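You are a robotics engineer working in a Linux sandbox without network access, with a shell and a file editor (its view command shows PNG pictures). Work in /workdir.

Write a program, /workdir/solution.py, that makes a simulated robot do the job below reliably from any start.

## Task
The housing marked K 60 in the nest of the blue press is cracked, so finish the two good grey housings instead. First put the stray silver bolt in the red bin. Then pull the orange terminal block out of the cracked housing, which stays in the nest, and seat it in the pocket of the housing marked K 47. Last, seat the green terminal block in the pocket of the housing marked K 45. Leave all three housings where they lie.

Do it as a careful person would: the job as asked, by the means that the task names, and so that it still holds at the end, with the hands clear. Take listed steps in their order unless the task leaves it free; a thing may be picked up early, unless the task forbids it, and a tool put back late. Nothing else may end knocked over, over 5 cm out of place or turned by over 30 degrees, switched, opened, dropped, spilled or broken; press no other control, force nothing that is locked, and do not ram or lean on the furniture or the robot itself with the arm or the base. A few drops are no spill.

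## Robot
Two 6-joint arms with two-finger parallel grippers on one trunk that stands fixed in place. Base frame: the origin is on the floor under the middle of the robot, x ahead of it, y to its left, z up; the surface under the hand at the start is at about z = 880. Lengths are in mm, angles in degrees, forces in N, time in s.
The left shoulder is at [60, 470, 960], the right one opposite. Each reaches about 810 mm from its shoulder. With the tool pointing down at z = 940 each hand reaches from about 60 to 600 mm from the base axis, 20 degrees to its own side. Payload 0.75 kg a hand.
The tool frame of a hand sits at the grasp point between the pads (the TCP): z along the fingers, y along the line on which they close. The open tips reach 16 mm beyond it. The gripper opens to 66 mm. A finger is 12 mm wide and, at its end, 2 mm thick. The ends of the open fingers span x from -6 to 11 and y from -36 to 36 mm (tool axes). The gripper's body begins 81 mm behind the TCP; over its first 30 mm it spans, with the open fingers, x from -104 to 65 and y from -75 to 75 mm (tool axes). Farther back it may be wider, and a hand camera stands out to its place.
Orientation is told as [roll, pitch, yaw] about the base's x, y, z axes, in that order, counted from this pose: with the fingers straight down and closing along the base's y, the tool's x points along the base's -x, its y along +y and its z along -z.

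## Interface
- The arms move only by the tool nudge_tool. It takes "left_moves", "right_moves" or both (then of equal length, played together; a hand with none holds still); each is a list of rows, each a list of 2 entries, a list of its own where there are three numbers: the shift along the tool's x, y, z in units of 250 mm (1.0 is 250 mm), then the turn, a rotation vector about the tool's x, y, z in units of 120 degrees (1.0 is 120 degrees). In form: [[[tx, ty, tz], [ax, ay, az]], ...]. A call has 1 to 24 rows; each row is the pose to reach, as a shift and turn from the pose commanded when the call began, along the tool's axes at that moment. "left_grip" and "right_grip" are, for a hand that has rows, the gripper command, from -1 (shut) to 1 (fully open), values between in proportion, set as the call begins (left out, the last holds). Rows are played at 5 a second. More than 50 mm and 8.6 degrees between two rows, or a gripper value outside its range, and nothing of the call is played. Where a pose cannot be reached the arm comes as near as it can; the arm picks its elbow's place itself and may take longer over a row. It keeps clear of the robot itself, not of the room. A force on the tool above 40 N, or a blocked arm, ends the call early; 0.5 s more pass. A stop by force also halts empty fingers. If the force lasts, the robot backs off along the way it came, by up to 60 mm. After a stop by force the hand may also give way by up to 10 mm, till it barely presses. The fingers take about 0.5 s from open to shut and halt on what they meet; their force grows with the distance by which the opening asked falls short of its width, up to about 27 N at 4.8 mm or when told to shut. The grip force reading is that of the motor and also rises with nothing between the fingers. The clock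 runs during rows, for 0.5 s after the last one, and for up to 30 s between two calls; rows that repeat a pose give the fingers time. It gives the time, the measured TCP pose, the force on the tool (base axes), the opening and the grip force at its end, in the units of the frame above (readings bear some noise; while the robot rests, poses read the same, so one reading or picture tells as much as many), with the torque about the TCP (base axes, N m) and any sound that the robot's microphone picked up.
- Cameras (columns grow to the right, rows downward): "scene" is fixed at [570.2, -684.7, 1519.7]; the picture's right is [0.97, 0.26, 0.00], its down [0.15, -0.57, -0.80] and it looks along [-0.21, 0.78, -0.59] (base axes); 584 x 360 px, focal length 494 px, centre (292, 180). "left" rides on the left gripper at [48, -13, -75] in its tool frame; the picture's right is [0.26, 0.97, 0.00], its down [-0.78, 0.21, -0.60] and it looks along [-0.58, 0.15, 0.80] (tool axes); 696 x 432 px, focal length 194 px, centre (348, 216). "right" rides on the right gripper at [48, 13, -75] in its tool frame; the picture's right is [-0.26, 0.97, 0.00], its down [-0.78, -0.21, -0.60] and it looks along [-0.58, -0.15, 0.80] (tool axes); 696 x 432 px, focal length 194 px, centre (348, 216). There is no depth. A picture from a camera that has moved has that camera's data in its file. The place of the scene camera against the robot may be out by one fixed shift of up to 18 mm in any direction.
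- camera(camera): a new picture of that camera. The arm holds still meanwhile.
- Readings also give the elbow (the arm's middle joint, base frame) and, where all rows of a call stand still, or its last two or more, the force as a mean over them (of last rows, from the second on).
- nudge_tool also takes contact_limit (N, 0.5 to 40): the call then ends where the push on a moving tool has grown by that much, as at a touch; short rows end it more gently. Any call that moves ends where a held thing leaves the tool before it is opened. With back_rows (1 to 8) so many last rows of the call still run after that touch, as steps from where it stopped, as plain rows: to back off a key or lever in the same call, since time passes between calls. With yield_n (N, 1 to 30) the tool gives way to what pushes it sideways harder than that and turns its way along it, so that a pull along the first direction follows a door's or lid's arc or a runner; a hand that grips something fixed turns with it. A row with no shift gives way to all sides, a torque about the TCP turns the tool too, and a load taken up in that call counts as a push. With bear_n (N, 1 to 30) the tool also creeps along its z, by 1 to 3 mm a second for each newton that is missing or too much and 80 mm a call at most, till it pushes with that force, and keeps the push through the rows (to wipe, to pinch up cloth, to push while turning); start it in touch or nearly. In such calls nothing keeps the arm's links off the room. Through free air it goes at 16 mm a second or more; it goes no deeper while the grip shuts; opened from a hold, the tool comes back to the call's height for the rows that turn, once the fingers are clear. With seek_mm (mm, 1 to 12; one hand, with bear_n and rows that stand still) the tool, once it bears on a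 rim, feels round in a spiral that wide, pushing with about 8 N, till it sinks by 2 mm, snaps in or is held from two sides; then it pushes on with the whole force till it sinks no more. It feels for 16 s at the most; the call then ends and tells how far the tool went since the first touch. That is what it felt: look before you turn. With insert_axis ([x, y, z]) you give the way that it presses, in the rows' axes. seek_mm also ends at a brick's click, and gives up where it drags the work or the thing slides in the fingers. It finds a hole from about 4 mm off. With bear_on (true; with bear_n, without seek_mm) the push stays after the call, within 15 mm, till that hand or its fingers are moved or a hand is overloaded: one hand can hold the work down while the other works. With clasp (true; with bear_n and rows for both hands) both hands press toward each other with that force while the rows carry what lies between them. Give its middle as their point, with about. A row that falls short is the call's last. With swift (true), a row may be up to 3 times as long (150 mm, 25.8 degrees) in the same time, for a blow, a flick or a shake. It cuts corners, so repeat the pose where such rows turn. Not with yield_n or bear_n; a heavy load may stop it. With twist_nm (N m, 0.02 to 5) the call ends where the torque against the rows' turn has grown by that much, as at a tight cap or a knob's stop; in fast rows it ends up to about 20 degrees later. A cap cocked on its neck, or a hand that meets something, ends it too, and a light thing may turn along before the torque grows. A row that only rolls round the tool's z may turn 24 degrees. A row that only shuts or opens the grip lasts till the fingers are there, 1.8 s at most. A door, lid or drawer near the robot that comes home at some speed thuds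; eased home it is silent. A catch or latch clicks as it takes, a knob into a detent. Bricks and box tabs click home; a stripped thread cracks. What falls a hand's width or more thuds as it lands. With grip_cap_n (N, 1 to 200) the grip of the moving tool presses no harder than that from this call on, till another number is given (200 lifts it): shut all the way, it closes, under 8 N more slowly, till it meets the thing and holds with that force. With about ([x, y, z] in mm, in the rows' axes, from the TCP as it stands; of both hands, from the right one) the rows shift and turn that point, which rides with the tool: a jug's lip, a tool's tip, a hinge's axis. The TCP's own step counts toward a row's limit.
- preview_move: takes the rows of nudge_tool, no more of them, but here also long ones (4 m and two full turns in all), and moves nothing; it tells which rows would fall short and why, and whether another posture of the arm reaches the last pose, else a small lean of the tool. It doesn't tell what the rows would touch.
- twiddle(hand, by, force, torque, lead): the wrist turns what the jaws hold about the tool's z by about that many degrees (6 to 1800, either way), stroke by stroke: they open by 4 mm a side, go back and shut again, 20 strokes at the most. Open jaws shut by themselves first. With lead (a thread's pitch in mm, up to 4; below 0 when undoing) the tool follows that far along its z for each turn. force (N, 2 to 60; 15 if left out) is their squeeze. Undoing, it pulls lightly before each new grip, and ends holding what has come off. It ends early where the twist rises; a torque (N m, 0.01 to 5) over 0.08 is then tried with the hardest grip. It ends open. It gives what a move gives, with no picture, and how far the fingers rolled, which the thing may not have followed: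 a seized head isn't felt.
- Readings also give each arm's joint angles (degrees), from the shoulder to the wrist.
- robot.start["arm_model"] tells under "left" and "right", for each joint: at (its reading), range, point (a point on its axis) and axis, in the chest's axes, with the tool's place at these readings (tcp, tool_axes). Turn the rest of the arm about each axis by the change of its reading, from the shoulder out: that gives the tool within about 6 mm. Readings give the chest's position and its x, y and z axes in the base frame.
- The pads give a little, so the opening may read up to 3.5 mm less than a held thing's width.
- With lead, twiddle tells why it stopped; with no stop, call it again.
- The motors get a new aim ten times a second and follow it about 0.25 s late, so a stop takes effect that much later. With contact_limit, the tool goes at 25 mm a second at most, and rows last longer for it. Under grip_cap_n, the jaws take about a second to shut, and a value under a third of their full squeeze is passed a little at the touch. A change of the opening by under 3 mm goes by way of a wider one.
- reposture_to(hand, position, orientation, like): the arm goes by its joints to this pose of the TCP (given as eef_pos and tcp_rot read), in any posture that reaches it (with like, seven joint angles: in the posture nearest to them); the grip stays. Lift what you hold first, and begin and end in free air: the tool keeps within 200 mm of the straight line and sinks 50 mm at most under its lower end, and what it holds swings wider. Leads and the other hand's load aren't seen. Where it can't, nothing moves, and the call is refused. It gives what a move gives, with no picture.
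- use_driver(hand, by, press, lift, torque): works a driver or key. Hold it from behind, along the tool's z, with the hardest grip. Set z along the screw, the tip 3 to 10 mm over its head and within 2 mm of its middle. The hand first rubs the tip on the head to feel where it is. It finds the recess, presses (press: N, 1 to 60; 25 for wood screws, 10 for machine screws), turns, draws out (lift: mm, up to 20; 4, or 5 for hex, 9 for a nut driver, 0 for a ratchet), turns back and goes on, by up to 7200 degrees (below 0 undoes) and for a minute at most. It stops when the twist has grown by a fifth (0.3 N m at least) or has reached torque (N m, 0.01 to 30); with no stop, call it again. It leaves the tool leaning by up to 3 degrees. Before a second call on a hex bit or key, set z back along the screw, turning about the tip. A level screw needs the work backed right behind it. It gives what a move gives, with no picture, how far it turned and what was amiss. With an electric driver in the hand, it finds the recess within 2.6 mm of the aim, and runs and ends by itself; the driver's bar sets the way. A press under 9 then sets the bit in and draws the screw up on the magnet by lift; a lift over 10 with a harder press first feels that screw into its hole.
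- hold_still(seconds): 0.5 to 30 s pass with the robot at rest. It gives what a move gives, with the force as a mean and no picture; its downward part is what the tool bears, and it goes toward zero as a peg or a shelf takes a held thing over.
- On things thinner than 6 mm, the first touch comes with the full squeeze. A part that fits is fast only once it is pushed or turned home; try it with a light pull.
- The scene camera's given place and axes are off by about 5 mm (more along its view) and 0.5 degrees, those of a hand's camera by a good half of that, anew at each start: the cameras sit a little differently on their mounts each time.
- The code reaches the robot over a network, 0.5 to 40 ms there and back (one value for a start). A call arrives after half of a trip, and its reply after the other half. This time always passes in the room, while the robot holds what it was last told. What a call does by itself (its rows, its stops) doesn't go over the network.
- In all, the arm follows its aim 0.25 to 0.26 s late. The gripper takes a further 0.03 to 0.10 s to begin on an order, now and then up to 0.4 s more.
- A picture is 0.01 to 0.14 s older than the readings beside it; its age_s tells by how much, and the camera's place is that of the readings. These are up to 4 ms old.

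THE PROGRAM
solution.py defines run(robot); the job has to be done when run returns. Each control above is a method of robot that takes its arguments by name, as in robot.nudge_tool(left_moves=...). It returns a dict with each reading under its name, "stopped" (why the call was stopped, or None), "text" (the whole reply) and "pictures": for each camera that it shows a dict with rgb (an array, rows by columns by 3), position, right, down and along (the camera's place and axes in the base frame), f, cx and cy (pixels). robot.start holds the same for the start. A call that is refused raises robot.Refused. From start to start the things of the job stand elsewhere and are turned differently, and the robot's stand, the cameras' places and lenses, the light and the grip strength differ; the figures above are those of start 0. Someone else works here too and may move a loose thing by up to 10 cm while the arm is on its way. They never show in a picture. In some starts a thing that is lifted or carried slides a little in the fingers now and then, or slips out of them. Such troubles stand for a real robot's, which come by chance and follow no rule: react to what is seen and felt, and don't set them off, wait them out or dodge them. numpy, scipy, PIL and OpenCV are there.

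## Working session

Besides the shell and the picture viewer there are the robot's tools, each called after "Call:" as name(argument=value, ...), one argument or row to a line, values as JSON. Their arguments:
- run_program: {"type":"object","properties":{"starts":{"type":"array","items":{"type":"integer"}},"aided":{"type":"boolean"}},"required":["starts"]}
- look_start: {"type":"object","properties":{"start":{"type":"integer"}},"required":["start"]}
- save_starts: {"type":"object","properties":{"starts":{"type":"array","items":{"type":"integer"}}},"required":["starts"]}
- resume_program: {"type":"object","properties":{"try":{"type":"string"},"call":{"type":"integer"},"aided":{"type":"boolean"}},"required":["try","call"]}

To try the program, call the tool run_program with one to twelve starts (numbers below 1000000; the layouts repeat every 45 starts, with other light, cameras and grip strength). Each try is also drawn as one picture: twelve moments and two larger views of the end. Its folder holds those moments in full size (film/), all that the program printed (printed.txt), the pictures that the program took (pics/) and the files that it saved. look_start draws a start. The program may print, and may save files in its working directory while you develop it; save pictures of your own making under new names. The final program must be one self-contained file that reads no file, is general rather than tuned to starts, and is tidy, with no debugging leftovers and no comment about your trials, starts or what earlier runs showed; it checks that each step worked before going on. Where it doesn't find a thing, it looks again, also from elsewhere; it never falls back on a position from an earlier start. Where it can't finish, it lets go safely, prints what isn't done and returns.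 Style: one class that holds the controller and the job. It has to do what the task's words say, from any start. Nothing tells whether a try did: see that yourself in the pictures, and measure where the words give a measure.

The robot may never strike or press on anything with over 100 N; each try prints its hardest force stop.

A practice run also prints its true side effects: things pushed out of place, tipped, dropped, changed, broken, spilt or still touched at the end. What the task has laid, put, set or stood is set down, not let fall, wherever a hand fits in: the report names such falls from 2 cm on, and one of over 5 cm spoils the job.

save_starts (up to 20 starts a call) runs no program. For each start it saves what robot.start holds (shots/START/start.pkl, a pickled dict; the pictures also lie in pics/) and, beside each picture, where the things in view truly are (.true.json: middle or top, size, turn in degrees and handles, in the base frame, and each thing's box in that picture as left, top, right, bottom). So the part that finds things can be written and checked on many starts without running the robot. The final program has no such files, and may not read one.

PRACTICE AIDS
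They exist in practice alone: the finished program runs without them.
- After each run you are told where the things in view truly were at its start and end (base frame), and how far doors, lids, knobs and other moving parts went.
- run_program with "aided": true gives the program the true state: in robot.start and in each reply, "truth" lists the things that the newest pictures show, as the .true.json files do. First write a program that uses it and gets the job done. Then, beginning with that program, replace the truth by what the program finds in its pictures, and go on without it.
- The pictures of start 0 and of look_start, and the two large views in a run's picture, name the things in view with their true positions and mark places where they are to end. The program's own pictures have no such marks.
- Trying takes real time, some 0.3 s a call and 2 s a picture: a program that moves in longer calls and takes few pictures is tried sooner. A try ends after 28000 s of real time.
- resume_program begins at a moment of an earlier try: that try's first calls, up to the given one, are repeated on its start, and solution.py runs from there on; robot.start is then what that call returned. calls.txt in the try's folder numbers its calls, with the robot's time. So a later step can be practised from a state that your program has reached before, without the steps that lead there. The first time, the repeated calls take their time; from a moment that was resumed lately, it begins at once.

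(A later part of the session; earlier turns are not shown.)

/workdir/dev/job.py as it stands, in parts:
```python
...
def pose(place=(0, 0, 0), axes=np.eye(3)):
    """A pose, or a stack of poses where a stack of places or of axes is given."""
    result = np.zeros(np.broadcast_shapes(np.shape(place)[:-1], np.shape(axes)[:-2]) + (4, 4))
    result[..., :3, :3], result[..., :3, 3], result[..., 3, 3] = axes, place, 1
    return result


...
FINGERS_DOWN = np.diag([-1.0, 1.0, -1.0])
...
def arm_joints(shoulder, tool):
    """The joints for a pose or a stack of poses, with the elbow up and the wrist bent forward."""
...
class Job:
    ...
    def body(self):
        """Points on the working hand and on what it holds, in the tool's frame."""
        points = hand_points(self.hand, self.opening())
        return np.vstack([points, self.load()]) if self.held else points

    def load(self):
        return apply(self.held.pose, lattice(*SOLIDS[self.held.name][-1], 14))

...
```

Call:
run_program(
  starts=[54,57],
)

```text
start 54: the program ran to its end; ended at 202 s after 138 calls; force stops 0; side effects: none; picture: runs/026_start54/film.png
truly, at the start (base frame, mm): bolt middle [424.0, -60.0, 899.0], turned -118.0 degrees; red reject bin middle [326.0, 73.0, 920.0], turned 154.0 degrees; terminal block middle [658.0, 72.0, 931.0], turned -90.0 degrees; K 47 pocket top [418.0, -109.0, 888.0], turned -90.0 degrees; terminal block middle [590.0, 278.0, 893.0], turned -107.0 degrees; K 45 pocket top [409.0, 246.0, 888.0], turned 90.0 degrees; switch housing middle [397.0, 268.0, 892.0], turned 90.0 degrees; test fixture clamp middle [638.0, -413.0, 1064.0], turned to 0.0 degrees (shut 90.0, open 0.0); switch housing middle [430.0, -131.0, 892.0],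 turned -90.0 degrees; press lever middle [679.0, 68.0, 1196.0], turned to -0.0 degrees (shut 0.0, open 70.0); test fixture tilting table middle [693.0, -387.0, 1010.0], turned to 0.0 degrees (shut 0.0, open 65.0); press ram middle [684.0, 23.0, 1074.0], slid to -0.0 (shut -1.0, open 52.0)
truly, at the end (base frame, mm): bolt middle [320.0, 70.0, 892.0], turned -143.0 degrees; red reject bin middle [326.0, 73.0, 920.0], turned 154.0 degrees; terminal block middle [418.0, -109.0, 901.0], turned -90.0 degrees; K 47 pocket top [418.0, -109.0, 888.0], turned -90.0 degrees; terminal block middle [408.0, 245.0, 901.0], turned 89.0 degrees; K 45 pocket top [408.0, 244.0, 888.0], turned 89.0 degrees; switch housing middle [397.0, 266.0, 892.0], turned 89.0 degrees; test fixture clamp middle [638.0, -413.0, 1064.0], turned to 0.0 degrees (shut 90.0, open 0.0); test fixture tilting table middle [693.0, -387.0, 1010.0], turned to 0.0 degrees (shut 0.0, open 65.0); switch housing middle [430.0, -131.0, 892.0], turned -90.0 degrees
truly, parts that move: test fixture clamp turns from 90 (shut) to 0 (open) degrees: 0 at the start, 0 to 0 on the way, 0 at the end; press lever turns from 0 (shut) to 70 (open) degrees: -0 at the start, -0 to -0 on the way, -0 at the end; test fixture tilting table turns from 0 (shut) to 65 (open) degrees: 0 at the start, 0 to 0 on the way, 0 at the end; press ram slides from -1 (shut) to 52 (open) mm: -0 at the start, -0 to -0 on the way, -0 at the end; marking die slides from 0 (shut) to 11 (open) mm: -0 at the start, -0 to -0 on the way, -0 at the end; test fixture clamp spindle slides from 0 (shut) to 8 (open) mm: 0 at the start, 0 to 0 on the way, 0 at the end
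The job is done.

start 57: the program ran to its end; ended at 242 s after 180 calls; force stops 0; side effects: none; picture: runs/026_start57/film.png
truly, at the start (base frame, mm): bolt middle [424.0, -161.0, 899.0], turned -117.0 degrees; red reject bin middle [448.0, -36.0, 920.0], turned 158.0 degrees; terminal block middle [658.0, -28.0, 931.0], turned -90.0 degrees; K 47 pocket top [418.0, -209.0, 888.0], turned -90.0 degrees; terminal block middle [634.0, 288.0, 893.0], turned -175.0 degrees; K 45 pocket top [453.0, 232.0, 888.0], turned 171.0 degrees; switch housing middle [429.0, 224.0, 892.0], turned 171.0 degrees; switch housing middle [430.0, -231.0, 892.0], turned -90.0 degrees; press lever middle [679.0, -32.0, 1196.0], turned to -0.0 degrees (shut 0.0, open 70.0); press ram middle [684.0, -77.0, 1074.0], slid to -0.0 (shut -1.0, open 52.0)
truly, at the end (base frame, mm): bolt middle [469.0, -30.0, 892.0], turned -138.0 degrees; red reject bin middle [447.0, -35.0, 920.0], turned 158.0 degrees; terminal block middle [419.0, -209.0, 901.0], turned -90.0 degrees; K 47 pocket top [418.0, -210.0, 888.0], turned -90.0 degrees; terminal block middle [454.0, 231.0, 901.0], turned 172.0 degrees; K 45 pocket top [453.0, 232.0, 888.0], turned 171.0 degrees; test fixture clamp middle [638.0, -513.0, 1064.0], turned to 0.0 degrees (shut 90.0, open 0.0); switch housing middle [430.0, -232.0, 892.0], turned -90.0 degrees; switch housing middle [429.0, 224.0, 892.0], turned 171.0 degrees; test fixture tilting table middle [693.0, -487.0, 1010.0], turned to 0.0 degrees (shut 0.0, open 65.0)
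truly, parts that move: press lever turns from 0 (shut) to 70 (open) degrees: -0 at the start, -0 to -0 on the way, -0 at the end; press ram slides from -1 (shut) to 52 (open) mm: -0 at the start, -0 to -0 on the way, -0 at the end; test fixture clamp turns from 90 (shut) to 0 (open) degrees: 0 at the start, 0 to 0 on the way, 0 at the end; test fixture tilting table turns from 0 (shut) to 65 (open) degrees: 0 at the start, 0 to 0 on the way, 0 at the end; marking die slides from 0 (shut) to 11 (open) mm: -0 at the start, -0 to -0 on the way, -0 at the end; test fixture clamp spindle slides from 0 (shut) to 8 (open) mm: 0 at the start, 0 to 0 on the way, 0 at the end; test fixture clamp pad slides from 0 (shut) to 3 (open) mm: -0 at the start, -0 to -0 on the way, -0 at the end
The job is done.
```

```bash
cd /workdir; dev/tr 025_start45 198 233
```

```text
199 see_held_block True [ -3. 0.2 20.4 166.4 0.3 68.5] [0.80 86 29]
199 > insert K 45 t=287
203 travel <204 154 972.5 y-3 t135> err [ 1.6 5.5 -5.3] q [-89 8 112 49 65 73]
204 see_held_block True [ -2.9 0.2 20.7 -166.4 -0.1 -66.8] [0.79 85 28]
204 misfit K 45 130 -> [-53.9 -6.1 52.5 1.5 -1.3 -1.5]
205 travel <261 162 945.6 y-1 t136> err [-1.6 3.2 -7.2] q [-78 12 114 52 54 74]
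206 see_held_block True [ -2.8 0.2 22. -167.4 0.2 -60.8] [0.83 89 25]
206 misfit K 45 -> [-0.9 4. 19.7 1.9 -3.6 0.2]
207 move <262 162 935.5 y-1 t140> 6 err [ 0. 3.7 -2.8] q [-76 11 115 48 50 77]
208 see_held_block True [ -2.6 0.2 21.8 -167.5 0.3 -60.8] [0.76 81 25]
208 misfit K 45 -> [-0.4 3.6 13.2 0.2 0.5 -0.2]
209 move <262 162 935.3 y-1 t140> 6 err [ 0. 3.1 -3.4] q [-76 11 115 48 50 77]
210 see_held_block True [ -2.5 0.1 21.6 -167.6 0.3 -60.7] [0.77 79 25]
210 misfit K 45 -> [-0.3 3.2 12.7 0.1 0.3 0. ]
211 move <262 162 935.1 y-1 t140> 6 err [-0.3 2.9 -3. ] q [-76 11 114 48 51 77]
212 see_held_block True [ -2.4 0.1 21.5 -167.6 0.3 -60.8] [0.69 71 20]
212 misfit K 45 -> [-0.4 3. 13.1 0.4 0.3 -0.2]
213 move <262 162 935.0 y-1 t140> 6 err [-0. 1.6 -1.6] q [-76 11 114 48 51 77]
214 see_held_block True [ -2.3 0.1 21.4 -167.8 0.4 -60.6] [0.76 81 25]
214 misfit K 45 -> [-0.1 1.6 14.5 -0.1 0. 0. ]
216 see_held_block True [ -2.3 0.1 21.4 -167.6 0.4 -60.7] [0.67 56 21]
216 misfit K 45 -> [-0.2 0.6 11.1 -0.1 -0.4 -0.2]
216 depth_in K 45 -> 0.75
217 move <262 163 934.8 y-2 t140> 6 err [-0.1 2.7 -1. ] q [-76 11 115 49 50 77]
218 see_held_block True [ -2.3 0.1 21.4 -167.7 0.4 -60.7] [0.69 74 20]
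218 misfit K 45 -> [-0.1 1.7 14.7 -0.1 -0.1 0.6]
219 move <262 164 935.0 y-2 t140> 6 err [-0.1 0.1 -1.3] q [-76 11 115 49 50 78]
220 see_held_block True [ -2.4 0.1 21.5 -167.6 0.3 -60.7] [0.80 86 28]
220 misfit K 45 -> [-0.2 0.2 14.5 0.2 0.1 -0.1]
222 see_held_block True [ -2.4 0.1 21.6 -167.4 0.3 -60.8] [0.66 61 21]
222 misfit K 45 -> [0.6 1.1 5.7 0.1 0.3 0.7]
222 depth_in K 45 -> 6.21
224 see_held_block True [ -2.5 0.1 21.6 -167.4 0.2 -61. ] [0.81 68 26]
224 misfit K 45 -> [0.6 0.9 1.2 0.5 0.5 0.7]
224 depth_in K 45 -> 10.57
226 sink 3 -> None
227 see_held_block True [ -2.4 0. 21.4 -166.9 0.1 -61.3] [0.72 54 25]
227 misfit K 45 -> [ 0.9 0.5 0.8 0.8 -0.4 -0.3]
228 > release 6 t=322
230 move <257 170 939.6 y-4 t140> 7 err [-0.6 1. 1. ] q [-76 8 117 48 50 79]
232 TRUE terminal block [271 166 901 -6 0]
232 TRUE switch housing [294 175 892 -6 0]
232 is_seated green K 45 -> True
232 > return_bin t=326
232 > park t=326
```

View /workdir/runs/026_start57/film.png

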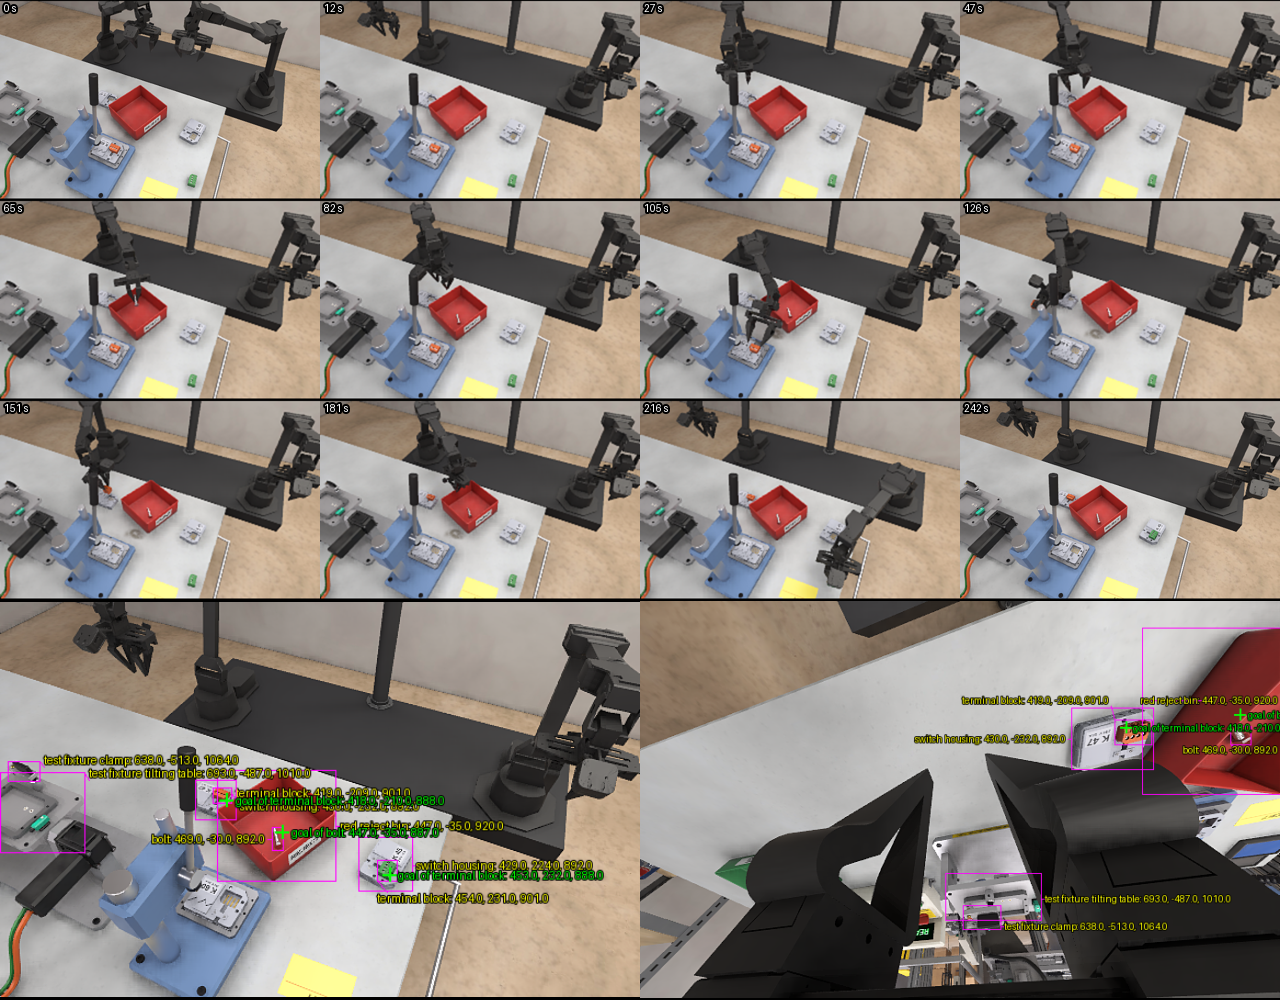

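```bash
cd /workdir; cat dev/tracer.py | head -120; python3 -c "
import pickle
L=pickle.load(open('runs/025_start45/log.pkl','rb'))
print(type(L), len(L)); print(L[205].keys() if isinstance(L[205],dict) else L[205][:2])
"
```

```text
"""Dev-only tracing of Job methods."""
import job,numpy as np,time,pickle,functools,traceback
from job import *
np.set_printoptions(suppress=True,linewidth=250,precision=1)
def fmt(x):
    if isinstance(x,np.ndarray):
        if x.shape==(4,4): return '<%.0f %.0f %.1f y%.0f t%.0f>'%(*x[:3,3],yaw_of(x),angle_between(x[:3,2],UP))
        return str(x) if x.size<9 else 'arr'
    if isinstance(x,(float,np.floating)): return '%.2f'%x
    if isinstance(x,SimpleNamespace): return '' if hasattr(x,'rgb') or hasattr(x,'poses') else '{'+' '.join(k+'='+fmt(v) for k,v in vars(x).items() if k not in('doubt','mask'))+'}'
    if isinstance(x,(tuple,list)): return '('+','.join(map(fmt,x[:6]))+')'
    return '' if callable(x) else str(x)
def pack(o):
    for p in o.get('pictures',{}).values():
        if p['rgb'].ndim==3: p['rgb']=cv2.imencode('.png',p['rgb'])[1]
class Log:
    def __init__(s,r): s.r=r; s.start=r.start; s.Refused=r.Refused; s.log=[('start',{},r.start)]
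    def __getattr__(s,n):
        def f(**kw):
            if len(s.log)>1: pack(s.log[-1][2])
            o=getattr(s.r,n)(**kw); s.log.append((n,kw,o))
            if n=='camera': o['snap']=pickle.dumps({k:v for k,v in vars(s.job).items() if k not in('robot','state')})
            extra=[l for l in o['text'].split('\n') if not l.startswith(('left_','right_','chest','time_s','taken','left joints','right joints','stops so far'))]
            if extra: say('!!',n,[e[:230] for e in extra])
            for x in (o.get('truth') or []) if n=='camera' else []:
                if 'centre' in x and 'yaw' in x and x['name']!='cap screw':
                    key=np.r_[x['centre'],x['yaw'],x['tilt']]; old=SEEN.setdefault(x['name'],[])
                    J=s.job; inhand=J.held and np.linalg.norm((J.tool()@J.held.pose)[:3,3]-key[:3])<30
                    if not inhand and all(np.abs(key-k).max()>2.5 for k in old):
                        if len(old) or x['name'] in ('bolt',): say('TRUE',x['name'],key.astype(int))
                        old.append(key)
            return o
        return f
SEEN={}
depth=0; R=None; out=None
def say(*a): print('%3d'%(len(R.log)-1) if R else '',' '*depth,*a,file=out,flush=True)
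def wrap(owner,name,mode):
    f=getattr(owner,name)
    @functools.wraps(f)
    def g(*a,**k):
        global depth
        args=' '.join(filter(None,map(fmt,a[1:] if owner is Job else a)))
        if mode=='in': say('>',name,args,'t=%.0f'%a[0].state['time_s']); depth+=1
        try: o=f(*a,**k)
        except RuntimeError as e:
            if not hasattr(e,'told'): e.told=1; say('XX',name,e)
            raise
        finally:
            if mode=='in': depth-=1
        if mode=='out': say(name,args if owner is Job else '','->',fmt(o))
        if mode=='first': say(name,a[4],fmt(o[0]))
        if mode=='mv': J=a[0]; say(name,args,'err',twist_between(a[1],J.tool())[:3],'q',arm_joints(J.shoulder[J.hand],J.reading(J.hand)).round().astype(int),)
        if mode=='see' and (o or name!='see_bin'): J=a[0]; n={'see_nest':NEST,'see_bolt':'bolt','see_bin':'bin'}.get(name) or (a[2] if len(a)>2 else None); say(name,o,fmt(J.things[n]) if n else twist_between(np.eye(4),J.held.pose),LAST)
        return o
    setattr(owner,name,g)
LAST=''
_fe=job.fit_edges
def fe(*a,**k):
    global LAST
    o=_fe(*a,**k); LAST='[%.2f %d %d]'%(o.share,o.count,o.marks); return o
job.fit_edges=fe
for n in 'survey bin_bolt pull_orange seat return_bin pick slide_bin set_down insert lay_down find_stray_bolt find_loose_block park release'.split(): wrap(Job,n,'in')
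for n in 'sink misfit depth_in is_seated name_housing'.split(): wrap(Job,n,'out')
wrap(Job,'ranked_grasps','first')
for n in 'move travel'.split(): wrap(Job,n,'mv')
for n in 'see_nest see_bolt see_bin see_block see_housing see_held_block'.split(): wrap(Job,n,'see')
for n in 'find_bolt find_block'.split(): wrap(job,n,'out')
def run(robot):
    global R,out
    out=open('trace.txt','w'); R=Log(robot); t0=time.process_time()
    if robot.start.get('time_s',1)>0:
        import replay
        run,i,*done=open('/workdir/dev/resume.txt').read().split(); J=R.job=replay.at(run,int(i)); R.start=J.robot.start; R.log=[('start',{},R.start),('state',{},J.state)]; J.robot=R; np.set_printoptions(precision=1)
        if not hasattr(J,'aim_known'): J.aim_known=dict.fromkeys(HANDS,False)
        for n in done: setattr(Job,n,lambda s:True) if n!='orange' else setattr(Job,'seat',(lambda f:lambda s,c,h:c=='orange' or f(s,c,h))(Job.seat))
    else: J=R.job=Job(R)
    try: J.run()
    except Exception: traceback.print_exc(file=out); raise
    finally:
        say('cpu %.0f'%(time.process_time()-t0),getattr(J,'note','')); 
        for n,kw,o in R.log[1:]:
            pack(o)
        pickle.dump(R.log,open('log.pkl','wb'))
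<class 'list'> 235
('nudge_tool', {'left_moves': [[[-0.006325189790639342, -0.022377796458370427, 0.01922374804780793], [0.003943278754194735, -0.002936972852855145, 0.008861400470114973]], [[0.012168582412657997, -0.025642744792705344, 0.06215638809366055], [0.0035835586061774127, -0.004711314986537267, 0.004494137454980906]], [[0.030454208966511943, -0.030762376327978017, 0.10487495981021448], [0.0031920073274501054, -0.00660113013071047, 0.0002013086190151495]], [[0.048459181579711186, -0.0377152417684207, 0.14731156882240792], [0.002762221165859225, -0.008612763963940766, -0.0040315029513507804]], [[0.06611240451515642, -0.04647464176170126, 0.18939954729739247], [0.0022874621549008128, -0.010751509936605562, -0.008219071593004576]], [[0.08334439885505207, -0.05700873991436083, 0.23107364007172965], [0.0017606930343719558, -0.013021579188812773, -0.01237647318956708]], [[0.08334439885505207, -0.05700873991436083, 0.23107364007172965], [0.0017606930343719552, -0.013021579188812773, -0.01237647318956708]]]})
```

```bash
cd /workdir/dev; cat > t40.py <<'E'
import sys,pickle,numpy as np
from job import *
np.set_printoptions(suppress=True,linewidth=250,precision=2)
run,a,b=sys.argv[1],int(sys.argv[2]),int(sys.argv[3])
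L=pickle.load(open(f'/workdir/runs/{run}/log.pkl','rb'))
for i in range(a,b+1):
    n,kw,o=L[i]
    if 'snap' in o:
        S=pickle.loads(o['snap']); h=S['hand']
        st=next(L[k][2] for k in range(i,0,-1) if L[k][0]!='camera')
        axes = Rotation.from_euler("xyz", st[h + "_tcp_rot"], degrees=True).as_matrix()
        q=arm_joints(S['shoulder'][h],pose(st[h+'_eef_pos'],axes@FINGERS_DOWN))
        qa=arm_joints(S['shoulder'][h],S['aim'][h])
        print(i,'q',q[:3],'q-aim',q-qa,'play',S['play'][h][:,1:3].T.ravel(),'F',np.array(st[h+'_contact_force']),S['aim_known'][h])
E
python3 t40.py 025_start45 178 232
```

```text
180 q [-37.86  40.77  57.71] q-aim [-0.19  3.33 -0.93  0.31  0.24 -0.17] play [-0.65  0.85 -0.84 -0.08] F [ 20.3 -16.8   1.9] True
183 q [-26.97  47.62  48.59] q-aim [ 0.01  0.59 -0.68  0.77  0.32 -0.42] play [-0.67  0.85 -0.79 -0.06] F [ 6.2 -3.4  6.9] True
186 q [-27.73  52.21  45.36] q-aim [ 0.27  0.93 -1.09  1.07  1.49 -0.73] play [-0.6   0.87 -0.87 -0.3 ] F [-21.2  11.8  -0.2] True
188 q [-28.74  55.65  44.4 ] q-aim [ 0.2   0.8  -0.59  1.    0.85 -0.56] play [-0.59  0.88 -0.9  -0.39] F [-21.9  13.2  -0.4] True
190 q [-28.57  56.25  45.95] q-aim [-0.07  0.88 -1.66  1.08  0.83 -0.53] play [-0.56  0.89 -1.13 -0.47] F [ 5.1 -2.5  6.5] True
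192 q [-28.93  56.84  47.2 ] q-aim [ 0.17  1.03 -2.04  1.29  0.99 -0.92] play [-0.49  0.91 -1.37 -0.55] F [ 4.3 -1.8  5.5] True
194 q [-28.93  56.94  47.68] q-aim [-0.1   4.12 -2.54  1.26  1.38 -1.1 ] play [-0.41  1.14 -1.61 -0.63] F [ 26.6 -13.8  -2.2] True
196 q [-28.93  56.23  48.82] q-aim [-0.04  3.62 -1.68  0.9   0.77 -0.68] play [-0.41  1.15 -1.63 -0.63] F [ 26.8 -13.1  -1.8] True
199 q [-28.64  54.    47.26] q-aim [-0.1   3.81 -1.73  0.49  0.48 -0.1 ] play [-0.39  1.22 -1.66 -0.64] F [ 25.5 -14.7  -2.9] True
204 q [-88.89   8.28 112.04] q-aim [ 0.53  0.03 -0.31  0.4   0.05  0.29] play [-0.49  1.18 -1.42 -0.56] F [-2.4 -1.8  7.2] True
206 q [-78.26  11.53 114.48] q-aim [-0.29  0.8  -0.5   0.8   0.39 -0.98] play [-0.33  1.24 -1.18 -0.48] F [-1.8 -2.4  6.7] True
208 q [-75.7   10.79 114.57] q-aim [ 0.21  2.34  0.25  0.74  0.07 -0.26] play [-0.36  1.16 -1.11 -0.26] F [-1.  -4.3 -7.7] True
210 q [-75.69  10.98 114.51] q-aim [ 0.73  0.29  0.42  0.31 -0.55  0.22] play [-0.39  1.14 -1.04 -0.06] F [-2.6 13.2  0.3] True
212 q [-75.82  11.09 114.36] q-aim [ 0.63  0.36  0.53  0.54 -0.39 -0.25] play [-0.4   1.14 -0.98  0.12] F [-0.9 12.9 -1.4] True
214 q [-75.91  11.11 114.17] q-aim [ 0.62  0.38  0.54  0.68 -0.48  0.02] play [-0.42  1.14 -0.94  0.24] F [-0.8 13.5 -0.5] True
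216 q [-76.07  11.28 115.01] q-aim [ 0.48 -0.49 -0.26  1.04 -0.02  0.16] play [-0.42  1.14 -0.94  0.24] F [-2.1  6.5 13.4] True
218 q [-75.89  10.6  114.81] q-aim [ 0.03  2.21  0.9   1.34 -0.46 -1.07] play [-0.45  1.05 -0.87  0.44] F [ -0.9  -0.9 -10.7] True
220 q [-75.78  10.58 114.71] q-aim [ 0.23  2.07  0.62  1.09 -0.04 -0.83] play [-0.44  1.06 -0.85  0.5 ] F [-1.3 -1.3 -6.7] True
222 q [-75.73  11.32 115.87] q-aim [ 0.36  0.33 -0.26  0.67 -0.   -0.33] play [-0.44  1.06 -0.85  0.5 ] F [-0.5 -1.8  6.7] True
224 q [-76.    11.42 116.82] q-aim [ 0.5   2.04 -0.3   0.45  0.14 -0.18] play [-0.44  1.06 -0.85  0.5 ] F [  3.4 -12.3  -3.1] True
227 q [-76.42  10.98 118.15] q-aim [ 0.36 -0.56 -0.23  1.54  0.08 -0.14] play [-0.44  1.06 -0.85  0.5 ] F [-2.6  6.6 13.2] True
232 q [-76.82   3.98 113.79] q-aim [ 0.55  1.8   0.67  0.43 -0.27 -0.08] play [-0.52  0.81 -0.83  0.57] F [  2.7  -0.9 -10.4] True
```

```bash
cd /workdir; cat > dev/t41.py <<'E'
import sys,glob,pickle,numpy as np
for d in sorted(sum((glob.glob(f'/workdir/runs/{r}_start*') for r in sys.argv[1:]),[])):
    try: L=pickle.load(open(d+'/log.pkl','rb'))
    except Exception: continue
    seen=[]
    for n,kw,o in L:
        for x in (o.get('truth') or []):
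            if x['name']=='switch housing':
                k=np.r_[x['centre'][:2],x['yaw']]
                for s in seen:
                    if np.linalg.norm(s[-1][:2]-k[:2])<30: s.append(k); break
                else: seen.append([k])
    print(d.split('/')[-1],' '.join('%.0f/%.0f'%(np.linalg.norm((s[-1]-s[0])[:2]),(s[-1][2]-s[0][2]+180)%360-180) for s in seen),end=' | ')
E
python3 dev/t41.py 021 022 023 024 025
```

```text
021_start0 0/0 1/0 | 021_start11 5/-1 3/0 | 021_start15 4/0 3/0 | 021_start18 0/0 3/0 | 021_start26 1/1 3/1 | 021_start4 2/-1 1/0 | 021_start6 4/0 3/1 | 022_start0 4/-1 3/0 | 022_start2 1/0 2/0 | 022_start26 0/1 4/-1 | 022_start5 3/0 4/1 | 022_start6 4/0 3/0 | 022_start7 0/0 0/0 | 023_start10 3/0 3/0 | 023_start13 0/0 0/0 | 023_start14 4/-1 0/0 | 023_start16 4/1 3/0 | 023_start17 3/0 1/0 | 023_start19 2/-1 3/0 | 023_start7 0/0 3/0 | 024_start13 2/0 2/-1 | 024_start14 1/-1 4/0 | 024_start20 2/-1 0/0 | 024_start22 3/0 3/1 | 024_start24 1/0 1/0 | 024_start25 0/0 1/0 | 024_start27 0/0 1/0 | 024_start29 3/0 2/-1 | 025_start45 1/0 8/-3 | 025_start49 4/0 0/0 | 025_start53 2/-1 1/0 | 025_start57 1/0 4/0 | 025_start58 2/1 4/0 | 025_start66 0/0 1/0 | 025_start68 1/0 0/0 | 025_start69 0/0 0/0 | 
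```

```bash
cd /workdir/dev; cat ed.py; cat > astdiff.py <<'E'
import ast,sys
def defs(p):
    t=ast.parse(open(p).read()); D={}
    def strip(n):
        for m in ast.walk(n):
            if isinstance(m,ast.FunctionDef) and ast.get_docstring(m): m.body=m.body[1:]
        return ast.dump(n)
    for n in t.body:
        for m in (n.body if isinstance(n,ast.ClassDef) else [n]):
            if isinstance(m,ast.FunctionDef): D[('Job.' if m is not n else '')+m.name]=strip(m)
            elif isinstance(m,ast.Assign): D[ast.unparse(m.targets[0])]=strip(m)
    return D
a,b=defs(sys.argv[1]),defs(sys.argv[2])
print('changed',[k for k in a if k in b and a[k]!=b[k]]); print('gone',[k for k in a if k not in b]); print('new',[k for k in b if k not in a])
src=open(sys.argv[2]).read(); import re
print('unused',[k for k in b for n in re.findall(r'\w+',k.split('.')[-1]) if len(re.findall(r'\b'+n+r'\b',src))<2])
print('long',[i+1 for i,l in enumerate(src.split('\n')) if len(l)>100])
E
python3 astdiff.py job_v3.py job.py | cut -c1-300; python3 --version
```

```text
"""tiny edit helper: with ed('p4.py') as e: e.rep(a,b); e.between(a,b,new)"""
class ed:
    def __init__(s,f): s.f='/workdir/dev/'+f; s.s=open(s.f).read()
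    def __enter__(s): return s
    def __exit__(s,t,*a):
        if t is None: open(s.f,'w').write(s.s)
    def rep(s,a,b,n=1):
        assert s.s.count(a)==1 or (n==0 and a in s.s),(s.s.count(a),a)
        s.s=s.s.replace(a,b)
    def between(s,a,b,new):
        i=s.s.index(a); j=s.s.index(b,i+1); s.s=s.s[:i]+new+s.s[j:]
changed []
gone []
new []
unused ['Job.__init__']
long [125, 145, 163, 197, 239, 283, 340, 362, 379, 389, 401, 414, 423, 424, 440, 448, 449, 451, 479, 516, 517, 535, 536, 542, 611, 632, 641, 646, 654, 685, 706, 707, 711, 713, 716, 722, 729, 776, 782, 784, 785, 792, 796, 797, 851, 854, 877, 878, 891, 892, 926, 927, 938, 947, 950, 951, 957, 960, 1011
Python 3.13.15
```

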